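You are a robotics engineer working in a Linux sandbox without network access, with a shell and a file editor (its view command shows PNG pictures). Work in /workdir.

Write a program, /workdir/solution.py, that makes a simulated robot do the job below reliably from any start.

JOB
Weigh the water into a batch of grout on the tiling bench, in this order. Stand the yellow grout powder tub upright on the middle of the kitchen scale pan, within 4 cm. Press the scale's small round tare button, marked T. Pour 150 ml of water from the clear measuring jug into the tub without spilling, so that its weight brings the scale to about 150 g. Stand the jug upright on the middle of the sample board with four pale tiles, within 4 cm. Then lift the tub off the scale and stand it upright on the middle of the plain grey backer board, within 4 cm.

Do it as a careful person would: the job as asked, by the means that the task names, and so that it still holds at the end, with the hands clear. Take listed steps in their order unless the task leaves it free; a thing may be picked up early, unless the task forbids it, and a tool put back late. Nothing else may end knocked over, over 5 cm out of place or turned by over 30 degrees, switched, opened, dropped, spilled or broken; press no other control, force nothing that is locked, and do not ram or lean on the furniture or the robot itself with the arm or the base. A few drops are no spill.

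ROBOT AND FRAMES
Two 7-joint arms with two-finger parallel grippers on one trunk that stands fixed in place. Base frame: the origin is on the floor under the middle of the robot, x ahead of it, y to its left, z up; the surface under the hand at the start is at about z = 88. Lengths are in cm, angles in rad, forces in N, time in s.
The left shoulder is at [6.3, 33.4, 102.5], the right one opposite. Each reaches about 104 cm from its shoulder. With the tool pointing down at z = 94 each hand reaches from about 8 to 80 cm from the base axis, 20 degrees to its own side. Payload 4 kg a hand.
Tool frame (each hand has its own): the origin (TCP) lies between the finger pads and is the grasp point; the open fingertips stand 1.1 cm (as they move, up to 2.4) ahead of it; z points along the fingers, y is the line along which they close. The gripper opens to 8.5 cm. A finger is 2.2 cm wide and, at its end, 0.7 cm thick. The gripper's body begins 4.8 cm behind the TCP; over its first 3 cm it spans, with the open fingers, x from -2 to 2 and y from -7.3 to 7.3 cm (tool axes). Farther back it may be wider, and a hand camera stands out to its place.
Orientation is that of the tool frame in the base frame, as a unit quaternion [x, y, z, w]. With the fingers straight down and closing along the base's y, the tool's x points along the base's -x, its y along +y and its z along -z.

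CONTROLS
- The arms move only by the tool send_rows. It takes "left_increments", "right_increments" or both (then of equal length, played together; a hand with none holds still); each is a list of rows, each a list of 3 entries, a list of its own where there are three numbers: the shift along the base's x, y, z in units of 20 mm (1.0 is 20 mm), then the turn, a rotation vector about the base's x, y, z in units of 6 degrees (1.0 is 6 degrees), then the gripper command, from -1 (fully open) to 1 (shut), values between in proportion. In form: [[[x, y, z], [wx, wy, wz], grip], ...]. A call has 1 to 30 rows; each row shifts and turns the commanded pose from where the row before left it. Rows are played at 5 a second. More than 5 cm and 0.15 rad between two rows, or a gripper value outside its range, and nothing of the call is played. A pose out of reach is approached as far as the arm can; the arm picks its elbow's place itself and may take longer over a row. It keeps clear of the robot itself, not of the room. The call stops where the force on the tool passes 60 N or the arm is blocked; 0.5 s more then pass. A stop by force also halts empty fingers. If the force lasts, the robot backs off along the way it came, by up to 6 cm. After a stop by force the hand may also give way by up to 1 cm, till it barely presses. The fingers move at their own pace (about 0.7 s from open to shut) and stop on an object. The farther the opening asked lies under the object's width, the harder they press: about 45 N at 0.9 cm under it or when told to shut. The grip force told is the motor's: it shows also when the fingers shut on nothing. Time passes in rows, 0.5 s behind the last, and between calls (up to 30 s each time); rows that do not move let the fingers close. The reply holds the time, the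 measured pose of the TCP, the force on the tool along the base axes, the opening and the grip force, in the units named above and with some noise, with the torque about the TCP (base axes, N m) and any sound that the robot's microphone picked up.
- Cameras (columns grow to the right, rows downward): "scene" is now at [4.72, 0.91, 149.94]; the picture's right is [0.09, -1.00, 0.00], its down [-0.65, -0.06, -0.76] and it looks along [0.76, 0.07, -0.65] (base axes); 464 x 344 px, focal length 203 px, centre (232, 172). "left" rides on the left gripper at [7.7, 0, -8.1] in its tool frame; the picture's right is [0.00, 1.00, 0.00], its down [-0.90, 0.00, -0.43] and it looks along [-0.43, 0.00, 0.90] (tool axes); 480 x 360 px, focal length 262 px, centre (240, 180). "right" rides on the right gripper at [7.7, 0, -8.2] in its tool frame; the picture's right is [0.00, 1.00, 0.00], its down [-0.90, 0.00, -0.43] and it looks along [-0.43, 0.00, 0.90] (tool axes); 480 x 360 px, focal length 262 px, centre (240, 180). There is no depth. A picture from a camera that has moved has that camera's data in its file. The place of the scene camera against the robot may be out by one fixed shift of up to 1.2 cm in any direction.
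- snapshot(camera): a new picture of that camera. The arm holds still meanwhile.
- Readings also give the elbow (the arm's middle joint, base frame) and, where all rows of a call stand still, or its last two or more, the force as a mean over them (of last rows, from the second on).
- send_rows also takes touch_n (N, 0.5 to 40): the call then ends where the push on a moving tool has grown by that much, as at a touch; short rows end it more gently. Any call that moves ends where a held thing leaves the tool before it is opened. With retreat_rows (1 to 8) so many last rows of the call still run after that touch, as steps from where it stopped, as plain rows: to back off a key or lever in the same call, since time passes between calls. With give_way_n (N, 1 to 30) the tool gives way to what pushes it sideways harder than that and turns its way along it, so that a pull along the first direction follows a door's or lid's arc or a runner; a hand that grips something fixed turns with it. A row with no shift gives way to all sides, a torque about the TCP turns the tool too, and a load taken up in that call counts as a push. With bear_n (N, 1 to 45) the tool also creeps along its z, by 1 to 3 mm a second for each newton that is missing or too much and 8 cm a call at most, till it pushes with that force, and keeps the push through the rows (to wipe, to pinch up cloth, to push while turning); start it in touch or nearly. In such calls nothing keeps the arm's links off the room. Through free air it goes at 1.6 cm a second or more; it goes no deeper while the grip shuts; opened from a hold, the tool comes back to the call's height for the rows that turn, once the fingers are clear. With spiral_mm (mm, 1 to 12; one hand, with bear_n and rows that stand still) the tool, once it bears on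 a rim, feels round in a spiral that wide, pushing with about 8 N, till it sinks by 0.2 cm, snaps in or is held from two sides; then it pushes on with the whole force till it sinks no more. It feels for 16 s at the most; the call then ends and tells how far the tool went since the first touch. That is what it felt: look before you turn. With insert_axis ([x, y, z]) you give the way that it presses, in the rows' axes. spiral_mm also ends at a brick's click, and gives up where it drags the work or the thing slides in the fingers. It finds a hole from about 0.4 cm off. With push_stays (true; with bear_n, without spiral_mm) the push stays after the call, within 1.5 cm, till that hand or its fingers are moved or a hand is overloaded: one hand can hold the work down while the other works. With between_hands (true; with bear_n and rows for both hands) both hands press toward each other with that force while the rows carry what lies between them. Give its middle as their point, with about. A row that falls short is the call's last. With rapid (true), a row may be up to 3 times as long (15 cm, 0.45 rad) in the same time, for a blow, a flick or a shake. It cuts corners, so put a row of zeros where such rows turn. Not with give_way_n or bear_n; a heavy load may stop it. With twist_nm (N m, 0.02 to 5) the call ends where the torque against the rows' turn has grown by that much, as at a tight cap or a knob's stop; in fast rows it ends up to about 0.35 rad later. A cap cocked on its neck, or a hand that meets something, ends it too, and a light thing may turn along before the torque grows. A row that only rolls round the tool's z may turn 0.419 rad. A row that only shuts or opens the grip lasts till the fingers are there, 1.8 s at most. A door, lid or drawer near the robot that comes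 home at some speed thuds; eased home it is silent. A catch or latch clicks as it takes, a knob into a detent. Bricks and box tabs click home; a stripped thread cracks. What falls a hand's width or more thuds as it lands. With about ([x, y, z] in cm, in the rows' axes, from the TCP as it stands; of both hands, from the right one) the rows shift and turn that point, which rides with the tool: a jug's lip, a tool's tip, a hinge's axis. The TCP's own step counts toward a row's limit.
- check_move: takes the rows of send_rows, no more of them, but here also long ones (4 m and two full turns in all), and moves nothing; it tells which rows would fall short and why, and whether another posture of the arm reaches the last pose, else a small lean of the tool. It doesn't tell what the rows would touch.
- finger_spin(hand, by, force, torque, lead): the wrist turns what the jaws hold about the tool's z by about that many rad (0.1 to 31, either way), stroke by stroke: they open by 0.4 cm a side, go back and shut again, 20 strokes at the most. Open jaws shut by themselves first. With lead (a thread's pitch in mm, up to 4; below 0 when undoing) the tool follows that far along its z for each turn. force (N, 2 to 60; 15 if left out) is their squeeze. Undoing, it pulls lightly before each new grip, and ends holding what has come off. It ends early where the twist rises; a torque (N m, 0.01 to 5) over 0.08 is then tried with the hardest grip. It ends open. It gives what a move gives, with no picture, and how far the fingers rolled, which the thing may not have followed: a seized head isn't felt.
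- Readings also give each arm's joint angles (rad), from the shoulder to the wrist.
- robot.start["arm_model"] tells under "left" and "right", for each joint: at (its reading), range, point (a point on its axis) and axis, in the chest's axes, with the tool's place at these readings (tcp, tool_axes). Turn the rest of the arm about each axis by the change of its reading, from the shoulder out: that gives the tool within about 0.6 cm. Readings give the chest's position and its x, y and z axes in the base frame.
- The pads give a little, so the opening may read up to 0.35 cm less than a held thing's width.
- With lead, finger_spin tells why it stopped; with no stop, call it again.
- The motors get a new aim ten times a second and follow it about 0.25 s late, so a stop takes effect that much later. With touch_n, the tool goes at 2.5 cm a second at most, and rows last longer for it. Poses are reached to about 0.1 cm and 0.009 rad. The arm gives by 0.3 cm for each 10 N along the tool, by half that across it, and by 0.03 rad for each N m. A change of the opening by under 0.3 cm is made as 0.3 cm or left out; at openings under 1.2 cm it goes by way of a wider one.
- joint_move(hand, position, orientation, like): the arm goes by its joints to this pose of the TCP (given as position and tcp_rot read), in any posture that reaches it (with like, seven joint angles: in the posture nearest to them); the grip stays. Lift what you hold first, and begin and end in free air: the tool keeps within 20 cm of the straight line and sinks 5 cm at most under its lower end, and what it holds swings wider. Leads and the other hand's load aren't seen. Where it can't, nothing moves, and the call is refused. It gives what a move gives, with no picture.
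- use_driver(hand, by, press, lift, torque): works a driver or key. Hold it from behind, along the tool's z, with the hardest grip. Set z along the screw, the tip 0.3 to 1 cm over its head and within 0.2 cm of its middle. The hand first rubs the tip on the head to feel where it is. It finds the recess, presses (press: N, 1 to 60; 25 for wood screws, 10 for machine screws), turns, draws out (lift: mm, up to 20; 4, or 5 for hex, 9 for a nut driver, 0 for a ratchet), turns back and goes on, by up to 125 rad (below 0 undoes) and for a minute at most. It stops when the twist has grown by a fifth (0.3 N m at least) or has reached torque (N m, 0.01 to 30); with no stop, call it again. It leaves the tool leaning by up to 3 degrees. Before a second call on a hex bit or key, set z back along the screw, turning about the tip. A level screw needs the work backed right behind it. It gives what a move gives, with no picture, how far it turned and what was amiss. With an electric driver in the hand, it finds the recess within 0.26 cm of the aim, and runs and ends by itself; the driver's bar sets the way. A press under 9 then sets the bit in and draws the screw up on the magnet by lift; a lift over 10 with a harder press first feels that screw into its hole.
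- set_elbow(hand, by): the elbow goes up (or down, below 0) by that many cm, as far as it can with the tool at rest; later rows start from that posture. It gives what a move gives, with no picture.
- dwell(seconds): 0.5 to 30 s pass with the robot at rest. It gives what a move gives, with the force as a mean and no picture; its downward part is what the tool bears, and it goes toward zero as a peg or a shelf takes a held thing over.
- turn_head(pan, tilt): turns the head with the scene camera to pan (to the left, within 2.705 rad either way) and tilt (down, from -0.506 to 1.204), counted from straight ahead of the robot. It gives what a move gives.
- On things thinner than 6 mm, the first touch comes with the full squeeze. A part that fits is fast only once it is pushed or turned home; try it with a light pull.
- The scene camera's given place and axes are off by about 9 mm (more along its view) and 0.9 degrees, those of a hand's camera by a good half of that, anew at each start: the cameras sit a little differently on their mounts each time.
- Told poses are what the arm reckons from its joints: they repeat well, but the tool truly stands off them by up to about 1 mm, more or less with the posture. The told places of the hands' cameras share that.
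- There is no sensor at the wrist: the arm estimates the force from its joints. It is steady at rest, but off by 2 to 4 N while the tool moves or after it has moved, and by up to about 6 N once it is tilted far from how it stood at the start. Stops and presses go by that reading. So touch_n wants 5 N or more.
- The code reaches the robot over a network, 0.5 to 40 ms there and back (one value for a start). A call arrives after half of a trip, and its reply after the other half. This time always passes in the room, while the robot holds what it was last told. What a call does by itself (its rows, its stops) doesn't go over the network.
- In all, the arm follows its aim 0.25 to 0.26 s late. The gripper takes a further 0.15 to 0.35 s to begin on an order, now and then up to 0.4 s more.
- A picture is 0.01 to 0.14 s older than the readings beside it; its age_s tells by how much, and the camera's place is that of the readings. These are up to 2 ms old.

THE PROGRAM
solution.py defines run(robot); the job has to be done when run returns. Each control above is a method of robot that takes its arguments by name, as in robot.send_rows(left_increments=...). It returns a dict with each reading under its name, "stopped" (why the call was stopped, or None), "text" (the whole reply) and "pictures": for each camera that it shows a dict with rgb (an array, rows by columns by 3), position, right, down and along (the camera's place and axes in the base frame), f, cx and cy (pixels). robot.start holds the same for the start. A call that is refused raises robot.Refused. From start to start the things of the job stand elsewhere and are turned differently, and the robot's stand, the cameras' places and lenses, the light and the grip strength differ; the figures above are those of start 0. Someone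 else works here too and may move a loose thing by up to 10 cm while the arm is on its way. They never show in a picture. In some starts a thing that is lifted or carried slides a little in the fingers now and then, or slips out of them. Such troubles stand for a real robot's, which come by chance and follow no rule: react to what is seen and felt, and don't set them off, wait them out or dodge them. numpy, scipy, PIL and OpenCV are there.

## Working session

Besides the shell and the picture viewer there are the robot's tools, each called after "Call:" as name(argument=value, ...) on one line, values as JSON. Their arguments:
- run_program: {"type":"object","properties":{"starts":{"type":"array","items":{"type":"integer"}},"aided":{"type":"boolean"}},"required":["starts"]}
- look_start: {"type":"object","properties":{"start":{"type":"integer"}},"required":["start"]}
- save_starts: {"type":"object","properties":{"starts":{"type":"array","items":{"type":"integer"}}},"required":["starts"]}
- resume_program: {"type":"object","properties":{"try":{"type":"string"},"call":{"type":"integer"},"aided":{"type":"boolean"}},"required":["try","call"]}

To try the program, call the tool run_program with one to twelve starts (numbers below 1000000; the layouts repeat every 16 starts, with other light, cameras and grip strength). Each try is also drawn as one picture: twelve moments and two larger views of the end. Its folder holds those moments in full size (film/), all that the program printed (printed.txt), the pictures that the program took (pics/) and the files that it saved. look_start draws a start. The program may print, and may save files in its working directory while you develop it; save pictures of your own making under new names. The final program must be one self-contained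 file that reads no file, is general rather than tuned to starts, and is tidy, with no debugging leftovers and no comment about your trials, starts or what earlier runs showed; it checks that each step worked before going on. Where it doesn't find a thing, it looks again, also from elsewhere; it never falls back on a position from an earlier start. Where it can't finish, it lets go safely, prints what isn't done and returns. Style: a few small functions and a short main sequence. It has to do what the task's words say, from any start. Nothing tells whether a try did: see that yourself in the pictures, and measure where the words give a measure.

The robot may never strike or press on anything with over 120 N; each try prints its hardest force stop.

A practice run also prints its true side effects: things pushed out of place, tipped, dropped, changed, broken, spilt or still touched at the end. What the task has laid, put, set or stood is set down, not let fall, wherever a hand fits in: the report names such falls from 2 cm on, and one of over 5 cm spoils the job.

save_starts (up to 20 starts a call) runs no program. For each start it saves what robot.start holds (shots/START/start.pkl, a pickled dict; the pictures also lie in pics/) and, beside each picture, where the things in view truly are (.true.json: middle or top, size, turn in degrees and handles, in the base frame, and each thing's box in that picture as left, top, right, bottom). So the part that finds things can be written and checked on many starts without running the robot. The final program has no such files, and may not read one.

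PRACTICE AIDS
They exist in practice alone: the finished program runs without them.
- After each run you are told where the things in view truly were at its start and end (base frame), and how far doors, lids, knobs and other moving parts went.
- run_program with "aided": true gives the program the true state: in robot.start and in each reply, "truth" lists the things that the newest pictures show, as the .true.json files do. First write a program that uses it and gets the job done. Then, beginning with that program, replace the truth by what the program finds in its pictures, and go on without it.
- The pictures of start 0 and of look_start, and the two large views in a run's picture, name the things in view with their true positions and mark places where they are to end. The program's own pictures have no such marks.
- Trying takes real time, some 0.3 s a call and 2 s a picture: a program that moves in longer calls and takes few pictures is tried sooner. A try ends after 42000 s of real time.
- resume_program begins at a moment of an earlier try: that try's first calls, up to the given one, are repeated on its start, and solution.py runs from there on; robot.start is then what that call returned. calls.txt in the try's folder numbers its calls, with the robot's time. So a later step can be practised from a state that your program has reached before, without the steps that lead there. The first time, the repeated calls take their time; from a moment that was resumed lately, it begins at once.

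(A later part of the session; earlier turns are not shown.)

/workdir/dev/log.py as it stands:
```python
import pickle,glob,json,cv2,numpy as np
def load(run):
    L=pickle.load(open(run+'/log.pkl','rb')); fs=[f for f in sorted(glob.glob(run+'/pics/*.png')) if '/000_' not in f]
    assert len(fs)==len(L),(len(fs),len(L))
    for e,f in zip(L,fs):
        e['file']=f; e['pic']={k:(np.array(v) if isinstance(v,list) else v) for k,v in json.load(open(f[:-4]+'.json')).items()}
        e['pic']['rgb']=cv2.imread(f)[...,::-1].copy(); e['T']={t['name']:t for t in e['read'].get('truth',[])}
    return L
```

Call:
run_program(starts=[6,3,9,10,11,12,14,15,29,101,204,318], aided=true)

```text
start 6: the program ran to its end; ended at 281 s after 215 calls; force stops 0; side effects: none; picture: runs/008_start6/film.png
truly, at the start (base frame, cm): grout powder tub middle [69.3, 20.3, 94.0], turned -4.0 degrees; kitchen scale pan top [52.4, -24.5, 89.8], turned -90.0 degrees; kitchen scale tare button middle [42.0, -30.0, 89.9], slid to -0.0 (shut 0.0, open 0.2); measuring jug middle [40.5, -4.4, 95.2], turned 178.0 degrees; tiled sample board middle [46.6, 25.5, 89.0], turned 90.0 degrees; backer board middle [77.4, -19.9, 88.6], turned 100.0 degrees; grout sponge middle [47.0, 65.0, 90.5]; kitchen scale middle [50.6, -24.5, 88.9], turned -90.0 degrees; tile snapper carriage middle [54.6, -48.0, 100.6], slid to 0.0 (shut 0.0, open 34.5)
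truly, at the end (base frame, cm): grout powder tub middle [77.3, -20.0, 95.2], turned -61.0 degrees; kitchen scale pan top [52.4, -24.5, 89.8], turned -90.0 degrees; kitchen scale tare button middle [42.0, -30.0, 89.9], slid to -0.0 (shut 0.0, open 0.2); measuring jug middle [45.7, 25.3, 97.2], turned -169.0 degrees; tiled sample board middle [46.6, 25.5, 89.0], turned 90.0 degrees; backer board middle [77.4, -19.9, 88.6], turned 100.0 degrees; tile snapper carriage middle [54.6, -48.0, 100.6], slid to 0.0 (shut 0.0, open 34.5); tile snapper lever middle [61.1, -67.3, 103.5], turned to -0.0 degrees (shut 0.0, open 32.0); grout sponge middle [47.0, 65.0, 90.5]; scoring wheel middle [54.6, -48.0, 94.4], slid to -0.0 (shut 0.0, open 0.6); marked tile middle [38.1, -72.0, 88.4], turned 90.0 degrees
truly, parts that move: kitchen scale tare button slides from 0 (shut) to 2 (open) mm: -0 at the start, -0 to 1.4 on the way, -0 at the end; tile snapper carriage slides from 0 (shut) to 345 (open) mm: 0 at the start, 0 to 0 on the way, 0 at the end; tile snapper lever turns from 0 (shut) to 32 (open) degrees: -0 at the start, -0 to -0 on the way, -0 at the end; scoring wheel slides from 0 (shut) to 6 (open) mm: -0 at the start, -0 to -0 on the way, -0 at the end; bottom left bits cabinet drawer slides from 0 (shut) to 125 (open) mm: 0 at the start, 0 to 0 on the way, 0 at the end; third left bits cabinet drawer slides from 0 (shut) to 125 (open) mm: 0 at the start, 0 to 0 on the way, 0 at the end; bottom second bits cabinet drawer slides from 0 (shut) to 125 (open) mm: 0 at the start, 0 to 0 on the way, 0 at the end; third second bits cabinet drawer slides from 0 (shut) to 125 (open) mm: 0 at the start, 0 to 0 on the way, 0 at the end
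48s tub sunk [-0.2  0.1  0. ] tilt 2 op 0.97 f 42 stand_tub/lift/carry/well_held
137s jug sunk [-0.6  0.2 -2.1] tilt 13 op 1.51 f 22 add_water/lift/carry/well_held
t 280.5 90 744

start 3: the program ran to its end; ended at 213 s after 178 calls; force stops 0; side effects: none; picture: runs/008_start3/film.png
truly, at the start (base frame, cm): grout powder tub middle [80.3, 3.2, 94.0], turned 90.0 degrees; kitchen scale pan top [47.4, -32.2, 89.8], turned -90.0 degrees; kitchen scale tare button middle [37.0, -37.7, 89.9], slid to -0.0 (shut 0.0, open 0.2); measuring jug middle [37.4, -14.1, 95.2], turned -176.0 degrees; tiled sample board middle [46.2, 16.8, 89.0], turned 81.0 degrees; backer board middle [74.0, -39.2, 88.6], turned 90.0 degrees; grout sponge middle [42.0, 60.0, 90.5]; adhesive tub middle [69.6, 70.0, 93.3], turned -90.0 degrees; kitchen scale middle [45.6, -32.2, 88.9], turned -90.0 degrees; notched trowel middle [69.6, 33.8, 91.0], turned 105.0 degrees; tile snapper carriage middle [49.6, -53.0, 100.6], slid to 0.0 (shut 0.0, open 34.5)
truly, at the end (base frame, cm): grout powder tub middle [73.9, -39.3, 95.2], turned 49.0 degrees; kitchen scale pan top [47.4, -32.2, 89.8], turned -90.0 degrees; kitchen scale tare button middle [37.0, -37.7, 89.9], slid to -0.0 (shut 0.0, open 0.2); measuring jug middle [45.3, 16.9, 97.2], turned -173.0 degrees; tiled sample board middle [46.2, 16.8, 89.0], turned 81.0 degrees; backer board middle [74.0, -39.2, 88.6], turned 90.0 degrees; tile snapper carriage middle [49.6, -53.0, 100.6], slid to 0.0 (shut 0.0, open 34.5); tile snapper lever middle [56.1, -72.2, 103.5], turned to -0.0 degrees (shut 0.0, open 32.0); scoring wheel middle [49.6, -53.0, 94.4], slid to -0.0 (shut 0.0, open 0.6); grout sponge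 middle [42.0, 60.0, 90.5]; corner fixing block middle [76.1, -54.8, 129.5], turned -91.0 degrees; corner fixing block middle [76.1, -54.8, 122.2], turned -90.0 degrees; lever connector middle [76.7, -62.6, 129.0], turned -1.0 degrees; lever connector middle [76.7, -66.4, 121.7], turned -2.0 degrees; marked tile middle [33.1, -77.0, 88.4], turned 90.0 degrees; lever connector middle [76.7, -47.0, 129.0], turned 1.0 degrees
truly, parts that move: kitchen scale tare button slides from 0 (shut) to 2 (open) mm: -0 at the start, -0 to 2 on the way, -0 at the end; tile snapper carriage slides from 0 (shut) to 345 (open) mm: 0 at the start, 0 to 0 on the way, 0 at the end; tile snapper lever turns from 0 (shut) to 32 (open) degrees: -0 at the start, -0 to -0 on the way, -0 at the end; scoring wheel slides from 0 (shut) to 6 (open) mm: -0 at the start, -0 to -0 on the way, -0 at the end; bottom left bits cabinet drawer slides from 0 (shut) to 125 (open) mm: 0 at the start, 0 to 0 on the way, 0 at the end; bottom second bits cabinet drawer slides from 0 (shut) to 125 (open) mm: 0 at the start, 0 to 0 on the way, 0 at the end; bottom third bits cabinet drawer slides from 0 (shut) to 125 (open) mm: 0 at the start, 0 to 0 on the way, 0 at the end
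49s tub sunk [-0.3  0.2 -0. ] tilt 1 op 1.04 f 21 stand_tub/lift/carry/well_held
142s jug sunk [-0.1  0.1 -1.3] tilt 29 op 1.01 f 21 add_water/pour
146s jug sunk [-0.2  0.2 -1.3] tilt 3 op 1.01 f 21 add_water/deliver/carry/well_held
148s jug sunk [-0.1  0.1 -1.3] tilt 3 op 1.01 f 21 add_water/deliver/carry/well_held
149s jug sunk [-0.2  0.2 -1.3] tilt 3 op 1.01 f 21 add_water/deliver/carry/well_held
151s jug sunk [-0.1  0.2 -1.4] tilt 3 op 1.01 f 21 add_water/deliver/carry/well_held
152s jug sunk [-0.1  0.1 -1.3] tilt 3 op 1.01 f 20 add_water/deliver/carry/well_held
154s jug sunk [-0.2  0.1 -1.3] tilt 3 op 1.01 f 21 add_water/deliver/carry/well_held
t 212.6 80 461

start 9: the program ran to its end; ended at 261 s after 209 calls; force stops 0; side effects: none; picture: runs/008_start9/film.png
truly, at the start (base frame, cm): grout powder tub middle [78.7, -11.0, 94.0], turned -109.0 degrees; kitchen scale pan top [47.4, -33.6, 89.8], turned -90.0 degrees; kitchen scale tare button middle [37.0, -39.1, 89.9], slid to -0.0 (shut 0.0, open 0.2); measuring jug middle [46.3, -12.7, 95.2], turned 111.0 degrees; tiled sample board middle [43.8, 21.5, 89.0], turned -99.0 degrees; backer board middle [74.0, -40.6, 88.6], turned 90.0 degrees; grout sponge middle [42.0, 60.0, 90.5]; kitchen scale middle [45.6, -33.6, 88.9], turned -90.0 degrees; tile snapper carriage middle [49.6, -53.0, 100.6], slid to 0.0 (shut 0.0, open 34.5); scoring wheel middle [49.6, -53.0, 94.4], slid to -0.0 (shut 0.0, open 0.6); corner fixing block middle [76.1, -35.4, 122.2], turned -90.0 degrees; corner fixing block middle [76.1, -35.4, 129.5], turned -87.0 degrees; lever connector middle [76.7, -43.2, 121.7], turned 3.0 degrees; corner fixing block middle [76.1, -35.4, 136.8], turned -93.0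 degrees; lever connector middle [76.7, -43.2, 129.0], turned 2.0 degrees
truly, at the end (base frame, cm): grout powder tub middle [73.9, -40.5, 95.2], turned -106.0 degrees; kitchen scale pan top [47.4, -33.6, 89.8], turned -90.0 degrees; kitchen scale tare button middle [37.0, -39.1, 89.9], slid to -0.0 (shut 0.0, open 0.2); measuring jug middle [42.8, 21.6, 97.2], turned -173.0 degrees; tiled sample board middle [43.8, 21.5, 89.0], turned -99.0 degrees; backer board middle [74.0, -40.6, 88.6], turned 90.0 degrees; tile snapper carriage middle [49.6, -53.0, 100.6], slid to 0.0 (shut 0.0, open 34.5); tile snapper lever middle [56.1, -72.2, 103.5], turned to -0.0 degrees (shut 0.0, open 32.0); scoring wheel middle [49.6, -53.0, 94.4], slid to -0.0 (shut 0.0, open 0.6); grout sponge middle [42.0, 60.0, 90.5]; corner fixing block middle [76.1, -54.8, 129.5], turned -91.0 degrees; corner fixing block middle [76.1, -54.8, 122.2], turned -90.0 degrees; lever connector middle [76.7, -62.6, 121.7], turned -2.0 degrees; lever connector middle [76.7, -47.0, 129.0], turned 1.0 degrees; lever connector middle [76.7, -47.0, 121.7], turned 2.0 degrees; marked tile middle [33.1, -77.0, 88.4], turned 90.0 degrees
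truly, parts that move: kitchen scale tare button slides from 0 (shut) to 2 (open) mm: -0 at the start, -0 to 2 on the way, -0 at the end; tile snapper carriage slides from 0 (shut) to 345 (open) mm: 0 at the start, 0 to 0 on the way, 0 at the end; scoring wheel slides from 0 (shut) to 6 (open) mm: -0 at the start, -0 to -0 on the way, -0 at the end; tile snapper lever turns from 0 (shut) to 32 (open) degrees: -0 at the start, -0 to -0 on the way, -0 at the end; bottom left bits cabinet drawer slides from 0 (shut) to 125 (open) mm: 0 at the start, 0 to 0 on the way, 0 at the end; third left bits cabinet drawer slides from 0 (shut) to 125 (open) mm: 0 at the start, 0 to 0 on the way, 0 at the end; bottom second bits cabinet drawer slides from 0 (shut) to 125 (open) mm: 0 at the start, 0 to 0 on the way, 0 at the end; bottom third bits cabinet drawer slides from 0 (shut) to 125 (open) mm: 0 at the start, 0 to 0 on the way, 0 at the end
49s tub sunk [-0.3 -0.2  0.1] tilt 1 op 1.09 f 21 stand_tub/lift/carry/well_held
t 261.1 91 556

start 10: the program ran to its end; ended at 221 s after 181 calls; force stops 0; side effects: none; picture: runs/008_start10/film.png
truly, at the start (base frame, cm): grout powder tub middle [73.8, -10.0, 94.0], turned -64.0 degrees; kitchen scale pan top [47.4, -34.7, 89.8], turned -90.0 degrees; kitchen scale tare button middle [37.0, -40.2, 89.9], slid to -0.0 (shut 0.0, open 0.2); measuring jug middle [48.0, -12.6, 95.2], turned 176.0 degrees; tiled sample board middle [48.2, 25.4, 89.0], turned -87.0 degrees; backer board middle [77.6, -39.2, 88.6], turned 88.0 degrees; kitchen scale middle [45.6, -34.7, 88.9], turned -90.0 degrees
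truly, at the end (base frame, cm): grout powder tub middle [77.7, -39.0, 95.2], turned -134.0 degrees; kitchen scale pan top [47.4, -34.7, 89.8], turned -90.0 degrees; kitchen scale tare button middle [37.0, -40.2, 89.9], slid to -0.0 (shut 0.0, open 0.2); measuring jug middle [46.9, 25.0, 97.2], turned -165.0 degrees; tiled sample board middle [48.2, 25.4, 89.0], turned -87.0 degrees; backer board middle [77.6, -39.2, 88.6], turned 88.0 degrees; tile snapper carriage middle [49.6, -58.0, 100.6], slid to 0.0 (shut 0.0, open 34.5); scoring wheel middle [49.6, -58.0, 94.4], slid to -0.0 (shut 0.0, open 0.6); tile snapper lever middle [56.1, -77.2, 103.5], turned to -0.0 degrees (shut 0.0, open 32.0); grout sponge middle [42.0, 55.0, 90.5]; corner fixing block middle [76.1, -59.8, 129.5], turned -91.0 degrees; corner fixing block middle [76.1, -59.8, 122.2], turned -90.0 degrees; lever connector middle [76.7, -52.0, 129.0], turned 1.0 degrees; lever connector middle [76.7, -52.0, 121.7], turned 2.0 degrees; lever connector middle [76.7, -48.2, 129.0], turned 2.0 degrees; lever connector middle [76.7, -48.2, 121.7], turned 3.0 degrees
truly, parts that move: kitchen scale tare button slides from 0 (shut) to 2 (open) mm: -0 at the start, -0 to 1.7 on the way, -0 at the end; tile snapper carriage slides from 0 (shut) to 345 (open) mm: 0 at the start, 0 to 0 on the way, 0 at the end; scoring wheel slides from 0 (shut) to 6 (open) mm: -0 at the start, -0 to -0 on the way, -0 at the end; tile snapper lever turns from 0 (shut) to 32 (open) degrees: -0 at the start, -0 to -0 on the way, -0 at the end; bottom left bits cabinet drawer slides from 0 (shut) to 125 (open) mm: 0 at the start, 0 to 0 on the way, 0 at the end; third left bits cabinet drawer slides from 0 (shut) to 125 (open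) mm: 0 at the start, 0 to 0 on the way, 0 at the end; bottom second bits cabinet drawer slides from 0 (shut) to 125 (open) mm: 0 at the start, 0 to 0 on the way, 0 at the end
47s tub sunk [-0.1 -0.2  0.1] tilt 1 op 1.0 f 34 stand_tub/lift/carry/well_held
t 221.5 82 471

start 11: the program ran to its end; ended at 219 s after 184 calls; force stops 0; side effects: none; picture: runs/008_start11/film.png
truly, at the start (base frame, cm): grout powder tub middle [77.0, -3.5, 94.0], turned -86.0 degrees; kitchen scale pan top [47.4, -38.7, 89.8], turned -90.0 degrees; kitchen scale tare button middle [37.0, -44.2, 89.9], slid to -0.0 (shut 0.0, open 0.2); measuring jug middle [52.4, -16.9, 95.2], turned 144.0 degrees; tiled sample board middle [40.1, 17.6, 89.0], turned -62.0 degrees; backer board middle [71.8, -52.6, 88.6], turned 101.0 degrees; kitchen scale middle [45.6, -38.7, 88.9], turned -90.0 degrees; tile snapper carriage middle [49.6, -58.0, 100.6], slid to 0.0 (shut 0.0, open 34.5); scoring wheel middle [49.6, -58.0, 94.4], slid to -0.0 (shut 0.0, open 0.6); corner fixing block middle [76.1, -40.5, 122.2], turned -90.0 degrees; corner fixing block middle [76.1, -40.4, 129.5], turned -87.0 degrees; notched trowel middle [69.6, 27.3, 91.0], turned 105.0 degrees
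truly, at the end (base frame, cm): grout powder tub middle [71.6, -52.8, 95.2], turned -172.0 degrees; kitchen scale pan top [47.4, -38.7, 89.8], turned -90.0 degrees; kitchen scale tare button middle [37.0, -44.2, 89.9], slid to -0.0 (shut 0.0, open 0.2); measuring jug middle [38.8, 17.6, 97.2], turned 180.0 degrees; tiled sample board middle [40.1, 17.6, 89.0], turned -62.0 degrees; backer board middle [71.8, -52.6, 88.6], turned 101.0 degrees; tile snapper carriage middle [49.6, -58.0, 100.6], slid to 0.0 (shut 0.0, open 34.5); scoring wheel middle [49.6, -58.0, 94.4], slid to -0.0 (shut 0.0, open 0.6); tile snapper lever middle [56.1, -77.3, 103.5], turned to -0.0 degrees (shut 0.0, open 32.0); grout sponge middle [42.0, 55.0, 90.5]; corner fixing block middle [76.1, -59.9, 129.5], turned -91.0 degrees; corner fixing block middle [76.1, -59.8, 122.2], turned -90.0 degrees; lever connector middle [76.7, -52.1, 129.0], turned 1.0 degrees; lever connector middle [76.7, -52.1, 121.7], turned 2.0 degrees; kitchen scale middle [45.6, -38.7, 88.9], turned -90.0 degrees; lever connector middle [76.7, -71.5, 129.0], turned 0.0 degrees
truly, parts that move: kitchen scale tare button slides from 0 (shut) to 2 (open) mm: -0 at the start, -0 to 1.4 on the way, -0 at the end; tile snapper carriage slides from 0 (shut) to 345 (open) mm: 0 at the start, 0 to 0 on the way, 0 at the end; scoring wheel slides from 0 (shut) to 6 (open) mm: -0 at the start, -0 to -0 on the way, -0 at the end; tile snapper lever turns from 0 (shut) to 32 (open) degrees: -0 at the start, -0 to -0 on the way, -0 at the end; bottom left bits cabinet drawer slides from 0 (shut) to 125 (open) mm: 0 at the start, 0 to 0 on the way, 0 at the end; third left bits cabinet drawer slides from 0 (shut) to 125 (open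) mm: 0 at the start, 0 to 0 on the way, 0 at the end; bottom second bits cabinet drawer slides from 0 (shut) to 125 (open) mm: 0 at the start, 0 to 0 on the way, 0 at the end; bottom third bits cabinet drawer slides from 0 (shut) to 125 (open) mm: 0 at the start, 0 to 0 on the way, 0 at the end
49s tub sunk [-0.2 -0.2  0.1] tilt 1 op 1.05 f 28 stand_tub/lift/carry/well_held
t 219.1 84 472

start 12: the program ran to its end; ended at 278 s after 204 calls; force stops 0; side effects: none; picture: runs/008_start12/film.png
truly, at the start (base frame, cm): grout powder tub middle [82.2, 14.3, 94.0], turned 10.0 degrees; kitchen scale pan top [47.4, -12.6, 89.8], turned -90.0 degrees; kitchen scale tare button middle [37.0, -18.1, 89.9], slid to -0.0 (shut 0.0, open 0.2); measuring jug middle [43.2, 9.0, 95.2], turned -147.0 degrees; tiled sample board middle [41.6, 37.4, 89.0], turned 90.0 degrees; backer board middle [76.8, -19.0, 88.6], turned -99.0 degrees; kitchen scale middle [45.6, -12.6, 88.9], turned -90.0 degrees; tile snapper carriage middle [49.6, -48.0, 100.6], slid to 0.0 (shut 0.0, open 34.5)
truly, at the end (base frame, cm): grout powder tub middle [77.4, -18.8, 95.2], turned -49.0 degrees; kitchen scale pan top [47.4, -12.6, 89.8], turned -90.0 degrees; kitchen scale tare button middle [37.0, -18.1, 89.9], slid to -0.0 (shut 0.0, open 0.2); measuring jug middle [42.6, 38.4, 97.2], turned 55.0 degrees; tiled sample board middle [41.6, 37.4, 89.0], turned 90.0 degrees; backer board middle [76.8, -19.0, 88.6], turned -99.0 degrees; tile snapper carriage middle [49.6, -48.0, 100.6], slid to 0.0 (shut 0.0, open 34.5); tile snapper lever middle [56.1, -67.3, 103.5], turned to -0.0 degrees (shut 0.0, open 32.0); scoring wheel middle [49.6, -48.0, 94.4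], slid to -0.0 (shut 0.0, open 0.6); grout sponge middle [42.0, 65.0, 90.5]; marked tile middle [33.1, -72.0, 88.4], turned 90.0 degrees; lever connector middle [76.7, -57.6, 129.0], turned -1.0 degrees; lever connector middle [76.7, -61.5, 129.0], turned 0.0 degrees; lever connector middle [76.7, -61.5, 121.7], turned -2.0 degrees; corner fixing block middle [76.1, -49.9, 129.5], turned -91.0 degrees; corner fixing block middle [76.1, -49.8, 122.2], turned -90.0 degrees
truly, parts that move: kitchen scale tare button slides from 0 (shut) to 2 (open) mm: -0 at the start, -0 to 1.2 on the way, -0 at the end; tile snapper carriage slides from 0 (shut) to 345 (open) mm: 0 at the start, 0 to 0 on the way, 0 at the end; scoring wheel slides from 0 (shut) to 6 (open) mm: -0 at the start, -0 to -0 on the way, -0 at the end; tile snapper lever turns from 0 (shut) to 32 (open) degrees: -0 at the start, -0 to -0 on the way, -0 at the end; bottom left bits cabinet drawer slides from 0 (shut) to 125 (open) mm: 0 at the start, 0 to 0 on the way, 0 at the end; third left bits cabinet drawer slides from 0 (shut) to 125 (open) mm: 0 at the start, 0 to 0 on the way, 0 at the end; bottom second bits cabinet drawer slides from 0 (shut) to 125 (open) mm: 0 at the start, 0 to 0 on the way, 0 at the end; third second bits cabinet drawer slides from 0 (shut) to 125 (open) mm: 0 at the start, 0 to 0 on the way, 0 at the end
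48s tub sunk [0.1 0.1 0.1] tilt 1 op 0.88 f 20 stand_tub/lift/carry/well_held
204s jug sunk [-0.2  0.2 -0.9] tilt 3 op 0.99 f 20 add_water/deliver/carry/well_held
205s jug sunk [-0.2  0.3 -0.9] tilt 3 op 0.99 f 21 add_water/deliver/carry/well_held
207s jug sunk [-0.2  0.2 -1. ] tilt 4 op 0.99 f 20 add_water/deliver/carry/well_held
208s jug sunk [-0.2  0.3 -1. ] tilt 3 op 0.99 f 21 add_water/deliver/carry/well_held
210s jug sunk [-0.2  0.2 -1. ] tilt 4 op 0.99 f 20 add_water/deliver/carry/well_held
t 278.4 87 602

start 14: the program ran to its end; ended at 229 s after 175 calls; force stops 0; side effects: none; picture: runs/008_start14/film.png
truly, at the start (base frame, cm): grout powder tub middle [69.3, -2.0, 94.0], turned 156.0 degrees; kitchen scale pan top [42.4, -23.2, 89.8], turned -90.0 degrees; kitchen scale tare button middle [32.0, -28.7, 89.9], slid to -0.0 (shut 0.0, open 0.2); measuring jug middle [39.9, -0.7, 95.2], turned -7.0 degrees; tiled sample board middle [35.3, 23.3, 89.0], turned -168.0 degrees; backer board middle [71.9, -31.3, 88.6], turned 83.0 degrees; grout sponge middle [37.0, 55.0, 90.5]; kitchen scale middle [40.6, -23.2, 88.9], turned -90.0 degrees; tile snapper carriage middle [44.6, -58.0, 100.6], slid to 0.0 (shut 0.0, open 34.5); corner fixing block middle [71.1, -40.5, 122.2], turned -90.0 degrees; corner fixing block middle [71.1, -40.4, 129.5], turned -87.0 degrees; corner fixing block middle [74.5, -40.5, 129.5], turned -89.0 degrees; lever connector middle [71.7, -48.2, 129.0], turned 2.0 degrees; bottom left bits cabinet drawer middle [76.1, -40.5, 122.9], slid to 0.0 (shut 0.0, open 12.5); notched trowel middle [64.6, 42.8, 91.0], turned 105.0 degrees; third left bits cabinet drawer middle [76.1, -40.5, 130.2], slid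 to 0.0 (shut 0.0, open 12.5)
truly, at the end (base frame, cm): grout powder tub middle [71.9, -31.2, 95.2], turned 91.0 degrees; kitchen scale pan top [42.4, -23.2, 89.8], turned -90.0 degrees; kitchen scale tare button middle [32.0, -28.7, 89.9], slid to -0.0 (shut 0.0, open 0.2); measuring jug middle [36.7, 23.8, 97.2], turned 29.0 degrees; tiled sample board middle [35.3, 23.3, 89.0], turned -168.0 degrees; backer board middle [71.9, -31.3, 88.6], turned 83.0 degrees; tile snapper carriage middle [44.6, -58.0, 100.6], slid to 0.0 (shut 0.0, open 34.5); tile snapper lever middle [51.1, -77.3, 103.5], turned to -0.0 degrees (shut 0.0, open 32.0); corner fixing block middle [71.1, -59.9, 129.5], turned -91.0 degrees; corner fixing block middle [71.1, -59.8, 122.2], turned -90.0 degrees; grout sponge middle [37.0, 55.0, 90.5]; lever connector middle [71.7, -52.1, 129.0], turned 1.0 degrees; lever connector middle [71.7, -52.1, 121.7], turned 2.0 degrees; lever connector middle [71.7, -48.2, 129.0], turned 2.0 degrees; lever connector middle [71.7, -71.5, 129.0], turned 0.0 degrees; lever connector middle [71.7, -71.5, 121.7], turned -2.0 degrees
truly, parts that move: kitchen scale tare button slides from 0 (shut) to 2 (open) mm: -0 at the start, -0 to 1.2 on the way, -0 at the end; tile snapper carriage slides from 0 (shut) to 345 (open) mm: 0 at the start, 0 to 0 on the way, 0 at the end; bottom left bits cabinet drawer slides from 0 (shut) to 125 (open) mm: 0 at the start, 0 to 0 on the way, 0 at the end; third left bits cabinet drawer slides from 0 (shut) to 125 (open) mm: 0 at the start, 0 to 0 on the way, 0 at the end; tile snapper lever turns from 0 (shut) to 32 (open) degrees: -0 at the start, -0 to -0 on the way, -0 at the end; bottom second bits cabinet drawer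 slides from 0 (shut) to 125 (open) mm: 0 at the start, 0 to 0 on the way, 0 at the end; third second bits cabinet drawer slides from 0 (shut) to 125 (open) mm: 0 at the start, 0 to 0 on the way, 0 at the end; bottom right bits cabinet drawer slides from 0 (shut) to 125 (open) mm: 0 at the start, 0 to 0 on the way, 0 at the end
48s tub sunk [-0.3  0.1  0.1] tilt 2 op 1.0 f 24 stand_tub/lift/carry/well_held
t 229.0 78 488

start 15: the program ran to its end; ended at 264 s after 200 calls; force stops 0; side effects: none; picture: runs/008_start15/film.png
truly, at the start (base frame, cm): grout powder tub middle [55.1, 12.3, 94.0], turned 94.0 degrees; kitchen scale pan top [47.4, -10.0, 89.8], turned -90.0 degrees; kitchen scale tare button middle [37.0, -15.5, 89.9], slid to -0.0 (shut 0.0, open 0.2); measuring jug middle [39.6, 12.1, 95.2], turned -90.0 degrees; tiled sample board middle [39.6, 43.1, 89.0], turned 174.0 degrees; backer board middle [74.1, -18.1, 88.6], turned -103.0 degrees; kitchen scale middle [45.6, -10.0, 88.9], turned -90.0 degrees
truly, at the end (base frame, cm): grout powder tub middle [74.2, -17.9, 95.2], turned 74.0 degrees; kitchen scale pan top [47.4, -10.0, 89.8], turned -90.0 degrees; kitchen scale tare button middle [37.0, -15.5, 89.9], slid to -0.0 (shut 0.0, open 0.2); measuring jug middle [40.1, 44.4, 97.2], turned 64.0 degrees; tiled sample board middle [39.6, 43.1, 89.0], turned 174.0 degrees; backer board middle [74.1, -18.1, 88.6], turned -103.0 degrees; tile snapper carriage middle [49.6, -48.0, 100.6], slid to 0.0 (shut 0.0, open 34.5); tile snapper lever middle [56.1, -67.2, 103.5], turned to -0.0 degrees (shut 0.0, open 32.0); scoring wheel middle [49.6, -48.0, 94.4], slid to -0.0 (shut 0.0, open 0.6); grout sponge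 middle [42.0, 65.0, 90.5]; marked tile middle [33.1, -72.0, 88.4], turned 90.0 degrees; lever connector middle [76.7, -61.4, 129.0], turned 0.0 degrees; lever connector middle [76.7, -61.4, 121.7], turned -2.0 degrees; corner fixing block middle [76.1, -49.8, 129.5], turned -91.0 degrees; corner fixing block middle [76.1, -49.8, 122.2], turned -90.0 degrees; lever connector middle [76.7, -42.0, 129.0], turned 1.0 degrees
truly, parts that move: kitchen scale tare button slides from 0 (shut) to 2 (open) mm: -0 at the start, -0 to 1.3 on the way, -0 at the end; tile snapper carriage slides from 0 (shut) to 345 (open) mm: 0 at the start, 0 to 0 on the way, 0 at the end; scoring wheel slides from 0 (shut) to 6 (open) mm: -0 at the start, -0 to -0 on the way, -0 at the end; tile snapper lever turns from 0 (shut) to 32 (open) degrees: -0 at the start, -0 to -0 on the way, -0 at the end; bottom left bits cabinet drawer slides from 0 (shut) to 125 (open) mm: 0 at the start, 0 to 0 on the way, 0 at the end; third left bits cabinet drawer slides from 0 (shut) to 125 (open) mm: 0 at the start, 0 to 0 on the way, 0 at the end; bottom second bits cabinet drawer slides from 0 (shut) to 125 (open) mm: 0 at the start, 0 to 0 on the way, 0 at the end
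47s tub sunk [ 0.1 -0.1  0.1] tilt 1 op 0.7 f 35 stand_tub/lift/carry/well_held
t 264.3 85 575

start 29: the program ran to its end; ended at 332 s after 236 calls; force stops 0; side effects: none; picture: runs/008_start29/film.png
truly, at the start (base frame, cm): grout powder tub middle [69.3, 1.4, 94.0], turned 81.0 degrees; kitchen scale pan top [42.4, -27.8, 89.8], turned -90.0 degrees; kitchen scale tare button middle [32.0, -33.3, 89.9], slid to -0.0 (shut 0.0, open 0.2); measuring jug middle [43.5, 0.5, 95.2], turned -83.0 degrees; tiled sample board middle [39.5, 28.4, 89.0], turned -93.0 degrees; backer board middle [67.3, -34.0, 88.6], turned -77.0 degrees; kitchen scale middle [40.6, -27.8, 88.9], turned -90.0 degrees; tile snapper carriage middle [44.6, -53.0, 100.6], slid to 0.0 (shut 0.0, open 34.5)
truly, at the end (base frame, cm): grout powder tub middle [67.3, -34.1, 95.2], turned 53.0 degrees; kitchen scale pan top [42.4, -27.8, 89.8], turned -90.0 degrees; kitchen scale tare button middle [32.0, -33.3, 89.9], slid to -0.0 (shut 0.0, open 0.2); measuring jug middle [40.7, 28.8, 97.2], turned 34.0 degrees; tiled sample board middle [39.5, 28.4, 89.0], turned -93.0 degrees; backer board middle [67.3, -34.0, 88.6], turned -77.0 degrees; tile snapper carriage middle [44.6, -53.0, 100.6], slid to 0.0 (shut 0.0, open 34.5); tile snapper lever middle [51.1, -72.3, 103.5], turned to -0.0 degrees (shut 0.0, open 32.0); scoring wheel middle [44.6, -53.0, 94.4], slid to -0.0 (shut 0.0, open 0.6); corner fixing block middle [71.1, -54.9, 129.5], turned -91.0 degrees; corner fixing block middle [71.1, -54.8, 122.2], turned -90.0 degrees; grout sponge middle [37.0, 60.0, 90.5]; lever connector middle [71.7, -66.5, 129.0], turned 0.0 degrees; lever connector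 middle [71.7, -66.5, 121.7], turned -2.0 degrees; lever connector middle [71.7, -47.1, 129.0], turned 1.0 degrees; lever connector middle [71.7, -47.1, 121.7], turned 2.0 degrees
truly, parts that move: kitchen scale tare button slides from 0 (shut) to 2 (open) mm: -0 at the start, -0 to 1.7 on the way, -0 at the end; tile snapper carriage slides from 0 (shut) to 345 (open) mm: 0 at the start, 0 to 0 on the way, 0 at the end; tile snapper lever turns from 0 (shut) to 32 (open) degrees: -0 at the start, -0 to -0 on the way, -0 at the end; scoring wheel slides from 0 (shut) to 6 (open) mm: -0 at the start, -0 to -0 on the way, -0 at the end; bottom third bits cabinet drawer slides from 0 (shut) to 125 (open) mm: 0 at the start, 0 to 0 on the way, 0 at the end; third third bits cabinet drawer slides from 0 (shut) to 125 (open) mm: 0 at the start, 0 to 0 on the way, 0 at the end; bottom right bits cabinet drawer slides from 0 (shut) to 125 (open) mm: 0 at the start, 0 to 0 on the way, 0 at the end; third right bits cabinet drawer slides from 0 (shut) to 125 (open) mm: 0 at the start, 0 to 0 on the way, 0 at the end
46s tub sunk [ 0.1 -0.   0.1] tilt 2 op 0.84 f 40 stand_tub/lift/carry/well_held
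191s jug sunk [-0.1  0.2 -1. ] tilt 3 op 1.0 f 40 add_water/carry/well_held
192s jug sunk [-0.2  0.3 -1. ] tilt 3 op 1.0 f 41 add_water/carry/well_held
194s jug sunk [-0.1  0.3 -1. ] tilt 3 op 1.0 f 40 add_water/carry/well_held
196s jug sunk [-0.2  0.3 -0.9] tilt 3 op 1.0 f 40 add_water/carry/well_held
205s jug sunk [-0.1  0.3 -1. ] tilt 3 op 1.0 f 40 add_water/deliver/carry/well_held
206s jug sunk [-0.1  0.3 -1. ] tilt 3 op 1.0 f 40 add_water/deliver/carry/well_held
208s jug sunk [-0.2  0.3 -1. ] tilt 3 op 1.0 f 39 add_water/deliver/carry/well_held
209s jug sunk [-0.1  0.2 -1.3] tilt 4 op 1.0 f 40 add_water/deliver/carry/well_held
211s jug sunk [-0.1  0.1 -1.4] tilt 8 op 1.0 f 40 add_water/deliver/carry/well_held
t 331.6 98 721

start 101: the program ran to its end; ended at 290 s after 229 calls; force stops 0; side effects: none; picture: runs/008_start101/film.png
truly, at the start (base frame, cm): grout powder tub middle [69.0, -4.5, 94.0], turned -102.0 degrees; kitchen scale pan top [47.4, -37.5, 89.8], turned -90.0 degrees; kitchen scale tare button middle [37.0, -43.0, 89.9], slid to -0.0 (shut 0.0, open 0.2); measuring jug middle [49.2, -10.4, 95.2], turned -47.0 degrees; tiled sample board middle [37.8, 22.1, 89.0], turned 78.0 degrees; backer board middle [71.4, -39.9, 88.6], turned -79.0 degrees; kitchen scale middle [45.6, -37.5, 88.9], turned -90.0 degrees
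truly, at the end (base frame, cm): grout powder tub middle [71.5, -40.3, 95.2], turned -164.0 degrees; kitchen scale pan top [47.4, -37.5, 89.8], turned -90.0 degrees; kitchen scale tare button middle [37.0, -43.0, 89.9], slid to -0.0 (shut 0.0, open 0.2); measuring jug middle [38.5, 22.7, 97.2], turned 23.0 degrees; tiled sample board middle [37.8, 22.1, 89.0], turned 78.0 degrees; backer board middle [71.4, -39.9, 88.6], turned -79.0 degrees; tile snapper carriage middle [49.6, -58.0, 100.6], slid to 0.0 (shut 0.0, open 34.5); scoring wheel middle [49.6, -58.0, 94.4], slid to -0.0 (shut 0.0, open 0.6); tile snapper lever middle [56.1, -77.2, 103.5], turned to -0.0 degrees (shut 0.0, open 32.0); grout sponge middle [42.0, 55.0, 90.5]; corner fixing block middle [76.1, -59.8, 129.5], turned -91.0 degrees; corner fixing block middle [76.1, -59.8, 122.2], turned -90.0 degrees; lever connector middle [76.7, -52.0, 129.0], turned 1.0 degrees; lever connector middle [76.7, -71.4, 129.0], turned 0.0 degrees; kitchen scale middle [45.6, -37.5, 88.9], turned -90.0 degrees; corner fixing block middle [76.1, -40.4, 129.5], turned -87.0 degrees
truly, parts that move: kitchen scale tare button slides from 0 (shut) to 2 (open) mm: -0 at the start, -0 to 2 on the way, -0 at the end; tile snapper carriage slides from 0 (shut) to 345 (open) mm: 0 at the start, 0 to 0 on the way, 0 at the end; scoring wheel slides from 0 (shut) to 6 (open) mm: -0 at the start, -0 to -0 on the way, -0 at the end; tile snapper lever turns from 0 (shut) to 32 (open) degrees: -0 at the start, -0 to -0 on the way, -0 at the end; bottom left bits cabinet drawer slides from 0 (shut) to 125 (open) mm: 0 at the start, 0 to 0 on the way, 0 at the end; third left bits cabinet drawer slides from 0 (shut) to 125 (open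) mm: 0 at the start, 0 to 0 on the way, 0 at the end; bottom second bits cabinet drawer slides from 0 (shut) to 125 (open) mm: 0 at the start, 0 to 0 on the way, 0 at the end; second left bits cabinet drawer slides from 0 (shut) to 125 (open) mm: 0 at the start, 0 to 0 on the way, 0 at the end
44s tub sunk [ 0.1 -0.1  0.1] tilt 2 op 0.79 f 28 stand_tub/lift/carry/well_held
191s jug sunk [-0.1  0.2 -1.4] tilt 6 op 1.0 f 28 add_water/deliver/carry/well_held
193s jug sunk [-0.1  0.3 -1.3] tilt 5 op 1.0 f 28 add_water/deliver/carry/well_held
194s jug sunk [-0.   0.3 -1.4] tilt 5 op 1.0 f 28 add_water/deliver/carry/well_held
196s jug sunk [-0.1  0.2 -1.3] tilt 6 op 1.0 f 28 add_water/deliver/carry/well_held
197s jug sunk [-0.1  0.2 -1.4] tilt 6 op 1.0 f 28 add_water/deliver/carry/well_held
198s jug sunk [-0.1  0.2 -1.3] tilt 5 op 1.0 f 28 add_water/deliver/carry/well_held
200s jug sunk [-0.1  0.2 -1.4] tilt 9 op 1.0 f 28 add_water/deliver/carry/well_held
245s tub sunk [ 0.5  0.3 -2.4] tilt 4 op 0.48 f 25 stand_tub/deliver/carry/well_held
t 290.3 96 621

start 204: the program ran to its end; ended at 371 s after 261 calls; force stops 0; side effects: none; picture: runs/008_start204/film.png
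truly, at the start (base frame, cm): grout powder tub middle [82.2, 14.3, 94.0], turned 10.0 degrees; kitchen scale pan top [47.4, -12.6, 89.8], turned -90.0 degrees; kitchen scale tare button middle [37.0, -18.1, 89.9], slid to -0.0 (shut 0.0, open 0.2); measuring jug middle [43.2, 9.0, 95.2], turned -147.0 degrees; tiled sample board middle [41.6, 37.4, 89.0], turned 90.0 degrees; backer board middle [76.8, -19.0, 88.6], turned -99.0 degrees; kitchen scale middle [45.6, -12.6, 88.9], turned -90.0 degrees; tile snapper carriage middle [49.6, -48.0, 100.6], slid to 0.0 (shut 0.0, open 34.5)
truly, at the end (base frame, cm): grout powder tub middle [77.0, -18.9, 95.2], turned -23.0 degrees; kitchen scale pan top [47.4, -12.6, 89.8], turned -90.0 degrees; kitchen scale tare button middle [37.0, -18.1, 89.9], slid to -0.0 (shut 0.0, open 0.2); measuring jug middle [42.5, 38.3, 97.2], turned 52.0 degrees; tiled sample board middle [41.6, 37.4, 89.0], turned 90.0 degrees; backer board middle [76.8, -19.0, 88.6], turned -99.0 degrees; tile snapper carriage middle [49.6, -48.0, 100.6], slid to 0.0 (shut 0.0, open 34.5); tile snapper lever middle [56.1, -67.3, 103.5], turned to -0.0 degrees (shut 0.0, open 32.0); scoring wheel middle [49.6, -48.0, 94.4], slid to -0.0 (shut 0.0, open 0.6); grout sponge middle [42.0, 65.0, 90.5]; marked tile middle [33.1, -72.0, 88.4], turned 90.0 degrees; lever connector middle [76.7, -57.6, 129.0], turned -1.0 degrees; lever connector middle [76.7, -57.6, 121.7], turned -2.0 degrees; lever connector middle [76.7, -61.5, 129.0], turned 0.0 degrees; lever connector middle [76.7, -61.5, 121.7], turned -2.0 degrees; corner fixing block middle [76.1, -49.9, 129.5], turned -91.0 degrees
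truly, parts that move: kitchen scale tare button slides from 0 (shut) to 2 (open) mm: -0 at the start, -0 to 1.5 on the way, -0 at the end; tile snapper carriage slides from 0 (shut) to 345 (open) mm: 0 at the start, 0 to 0 on the way, 0 at the end; scoring wheel slides from 0 (shut) to 6 (open) mm: -0 at the start, -0 to -0 on the way, -0 at the end; tile snapper lever turns from 0 (shut) to 32 (open) degrees: -0 at the start, -0 to -0 on the way, -0 at the end; bottom left bits cabinet drawer slides from 0 (shut) to 125 (open) mm: 0 at the start, 0 to 0 on the way, 0 at the end; third left bits cabinet drawer slides from 0 (shut) to 125 (open) mm: 0 at the start, 0 to 0 on the way, 0 at the end; bottom second bits cabinet drawer slides from 0 (shut) to 125 (open) mm: 0 at the start, 0 to 0 on the way, 0 at the end; third second bits cabinet drawer slides from 0 (shut) to 125 (open) mm: 0 at the start, 0 to 0 on the way, 0 at the end
46s tub sunk [ 0.  -0.1  0.1] tilt 2 op 0.96 f 21 stand_tub/lift/carry/well_held
189s jug sunk [-0.2  0.4 -1. ] tilt 4 op 1.0 f 21 add_water/carry/well_held
192s jug sunk [-0.2  0.5 -1.3] tilt 30 op 0.96 f 21 add_water/pour
196s jug sunk [-0.2  0.3 -1.6] tilt 8 op 1.0 f 21 add_water/deliver/carry/well_held
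254s jug sunk [-0.1 -0.1 -1.3] tilt 3 op 1.0 f 20 stand_jug/deliver/carry/well_held
256s jug sunk [-0.2 -0.  -1.3] tilt 4 op 1.0 f 21 stand_jug/deliver/carry/well_held
258s jug sunk [-0.2 -0.2 -1.5] tilt 3 op 1.0 f 20 stand_jug/deliver/carry/well_held
t 370.6 103 879

start 318: the program ran to its end; ended at 229 s after 175 calls; force stops 0; side effects: none; picture: runs/008_start318/film.png
truly, at the start (base frame, cm): grout powder tub middle [69.3, -2.0, 94.0], turned 156.0 degrees; kitchen scale pan top [42.4, -23.2, 89.8], turned -90.0 degrees; kitchen scale tare button middle [32.0, -28.7, 89.9], slid to -0.0 (shut 0.0, open 0.2); measuring jug middle [39.9, -0.7, 95.2], turned -7.0 degrees; tiled sample board middle [35.3, 23.3, 89.0], turned -168.0 degrees; backer board middle [71.9, -31.3, 88.6], turned 83.0 degrees; grout sponge middle [37.0, 55.0, 90.5]; kitchen scale middle [40.6, -23.2, 88.9], turned -90.0 degrees; notched trowel middle [64.6, 42.8, 91.0], turned 105.0 degrees; adhesive tub middle [64.6, 65.0, 93.3], turned -90.0 degrees
truly, at the end (base frame, cm): grout powder tub middle [71.9, -31.3, 95.2], turned 77.0 degrees; kitchen scale pan top [42.4, -23.2, 89.8], turned -90.0 degrees; kitchen scale tare button middle [32.0, -28.7, 89.9], slid to -0.0 (shut 0.0, open 0.2); measuring jug middle [36.7, 23.8, 97.2], turned 29.0 degrees; tiled sample board middle [35.3, 23.3, 89.0], turned -168.0 degrees; backer board middle [71.9, -31.3, 88.6], turned 83.0 degrees; tile snapper carriage middle [44.6, -58.0, 100.6], slid to 0.0 (shut 0.0, open 34.5); scoring wheel middle [44.6, -58.0, 94.4], slid to -0.0 (shut 0.0, open 0.6); tile snapper lever middle [51.1, -77.3, 103.5], turned to -0.0 degrees (shut 0.0, open 32.0); corner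 fixing block middle [71.1, -59.9, 129.5], turned -91.0 degrees; corner fixing block middle [71.1, -59.8, 122.2], turned -90.0 degrees; grout sponge middle [37.0, 55.0, 90.5]; lever connector middle [71.7, -52.1, 129.0], turned 1.0 degrees; lever connector middle [71.7, -52.1, 121.7], turned 2.0 degrees; lever connector middle [71.7, -67.6, 129.0], turned -1.0 degrees; lever connector middle [71.7, -48.2, 129.0], turned 2.0 degrees
truly, parts that move: kitchen scale tare button slides from 0 (shut) to 2 (open) mm: -0 at the start, -0 to 2 on the way, -0 at the end; tile snapper carriage slides from 0 (shut) to 345 (open) mm: 0 at the start, 0 to 0 on the way, 0 at the end; scoring wheel slides from 0 (shut) to 6 (open) mm: -0 at the start, -0 to -0 on the way, -0 at the end; tile snapper lever turns from 0 (shut) to 32 (open) degrees: -0 at the start, -0 to -0 on the way, -0 at the end; bottom third bits cabinet drawer slides from 0 (shut) to 125 (open) mm: 0 at the start, 0 to 0 on the way, 0 at the end; third third bits cabinet drawer slides from 0 (shut) to 125 (open) mm: 0 at the start, 0 to 0 on the way, 0 at the end; bottom second bits cabinet drawer slides from 0 (shut) to 125 (open) mm: 0 at the start, 0 to 0 on the way, 0 at the end; bottom right bits cabinet drawer slides from 0 (shut) to 125 (open) mm: 0 at the start, 0 to 0 on the way, 0 at the end
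48s tub sunk [-0.2  0.2  0.1] tilt 2 op 0.96 f 26 stand_tub/lift/carry/well_held
t 229.4 78 490
```

```bash
cd /workdir
cat > dev/data.py <<'E'
exec(open('dev/log.py').read())
RUNS=sorted(glob.glob('runs/007_start*')+glob.glob('runs/008_start*')); RUNS.remove('runs/007_start6')
NAMES=dict(tub='grout powder tub',jug='measuring jug',scale='kitchen scale pan',tiles='tiled sample board',backer='backer board',cutter='tile snapper carriage')
def tpose(k,t):
    c=t.get('centre',t.get('top')); a=np.radians(t.get('yaw',0))
    if k=='jug': return np.array([c[0]-1.35*np.cos(a),c[1]-1.35*np.sin(a),(t['yaw']+360)%360-180])
    if k=='cutter': return np.array([c[0],c[1]+10,0])
    if k=='scale': return np.array([c[0],c[1],(t['yaw']+270)%360-180])
    return np.array([c[0],c[1],t['yaw']*(k!='tub')],float)
def loadt(run):
    L=load(run)
    for i,e in enumerate(L):
        e['true']=dict(e['seen']); e['run']=run; e['i']=i
        for k,n in NAMES.items():
            if n in e['T']: e['true'][k]=tpose(k,e['T'][n])
    for k in list(NAMES)+['shelf']:
        first=next(e['true'][k] for e in L if k in e['true'])
        for e in L: e['true'].setdefault(k,first)
    return L
def proj(p,P):
    d=np.asarray(P,float)-p['position']; z=d@p['along']
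    return np.stack([p['cx']+p['f']*(d@p['right'])/z,p['cy']+p['f']*(d@p['down'])/z],-1)-0.5
def tile(ims,cols):
    h=max(i.shape[0] for i in ims); w=max(i.shape[1] for i in ims); out=np.zeros((h*((len(ims)+cols-1)//cols),w*cols,3),np.uint8)
    for k,i in enumerate(ims): out[k//cols*h:k//cols*h+i.shape[0],k%cols*w:k%cols*w+i.shape[1]]=i
    cv2.imwrite('dev/m.png',out[...,::-1])
def crop(e,P,r,size):
    p=e['pic']; c=proj(p,P); rr=r*p['f']/((np.asarray(P)-p['position'])@p['along']); s=size/2/rr
    return cv2.warpAffine(p['rgb'],np.array([[s,0,size/2-s*c[0]],[0,s,size/2-s*c[1]]]),(size,size),flags=cv2.INTER_CUBIC)
E
python - <<'E'
exec(open('dev/data.py').read())
rows=[[],[],[],[]]
for run in RUNS[7:15]:
    L=loadt(run)
    a=L[1]; b=L[2]; c=[e for e in L if e['cam']=='scene' and e['tag']=='stand_jug/survey'][-1]; d=[e for e in L if e['tag']=='add_water/deliver/let_go'][-1]
    for r,e in zip(rows,(a,b,c,d)): r.append(crop(e,[*e['true']['jug'][:2],96],13,220))
tile(sum(rows,[]),8)
E
```

```text
Traceback (most recent call last):
  File "<stdin>", line 5, in <module>
IndexError: list index out of range
```

View /workdir/dev/m.png

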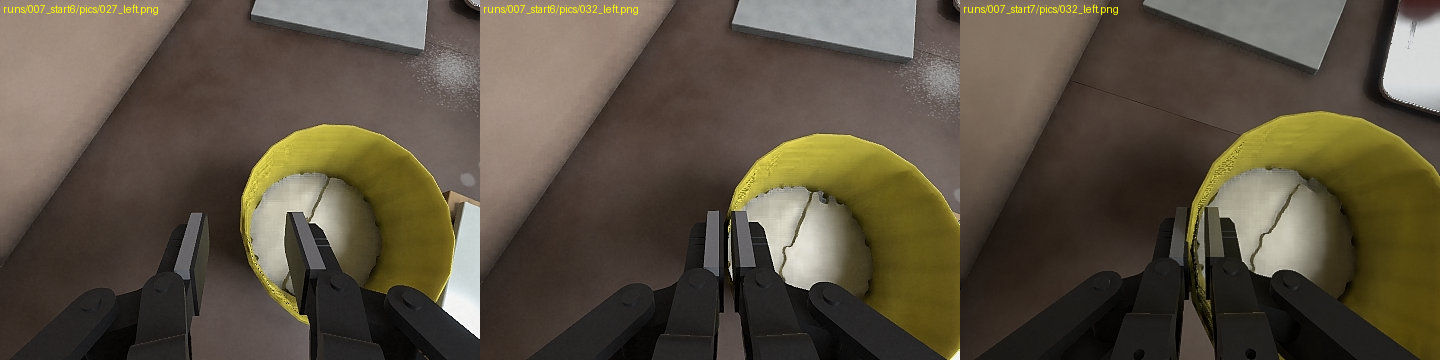

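```bash
cd /workdir && python - <<'E'
exec(open('dev/data.py').read())
rows=[[],[],[],[]]
for run in RUNS[7:15]:
    L=loadt(run)
    a=L[1]; b=L[2]; c=[e for e in L if e['cam']=='scene' and e['tag'].startswith('stand_jug/survey')][-1]; d=[e for e in L if e['tag'].startswith('add_water/deliver/let_go')][-1]
    for r,e in zip(rows,(a,b,c,d)): r.append(crop(e,[*e['true']['jug'][:2],96],13,220))
tile(sum(rows,[]),8)
print(sorted({e['tag'] for e in L}))
E
```

```text
['add_water/carry/observe/<genexpr>', 'add_water/carry/well_held', 'add_water/deliver/carry/observe/<genexpr>', 'add_water/deliver/carry/well_held', 'add_water/deliver/let_go/observe/<genexpr>', 'add_water/grip_jug/inspect/observe/<genexpr>', 'add_water/grip_jug/survey/observe/<genexpr>', 'add_water/grip_jug/take_hold/observe/<genexpr>', 'add_water/grip_jug/turn_jug/take_hold/observe/<genexpr>', 'add_water/lift/carry/observe/<genexpr>', 'add_water/lift/carry/well_held', 'add_water/pour', 'add_water/pour/observe/<genexpr>', 'add_water/survey/observe/<genexpr>', 'inspect/observe/<genexpr>', 'observe/<genexpr>', 'stand_jug/deliver/carry/observe/<genexpr>', 'stand_jug/deliver/carry/well_held', 'stand_jug/deliver/let_go/observe/<genexpr>', 'stand_jug/deliver/observe/<genexpr>', 'stand_jug/grip_jug/inspect/observe/<genexpr>', 'stand_jug/grip_jug/survey/observe/<genexpr>', 'stand_jug/grip_jug/take_hold/observe/<genexpr>', 'stand_jug/lift/carry/observe/<genexpr>', 'stand_jug/lift/carry/well_held', 'stand_jug/survey/observe/<genexpr>', 'stand_tub/deliver/carry/observe/<genexpr>', 'stand_tub/deliver/carry/well_held', 'stand_tub/deliver/let_go/observe/<genexpr>', 'stand_tub/deliver/observe/<genexpr>', 'stand_tub/lift/carry/observe/<genexpr>', 'stand_tub/lift/carry/well_held', 'stand_tub/survey/observe/<genexpr>', 'stand_tub/take_hold/observe/<genexpr>',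 'tare/observe/<genexpr>']
```

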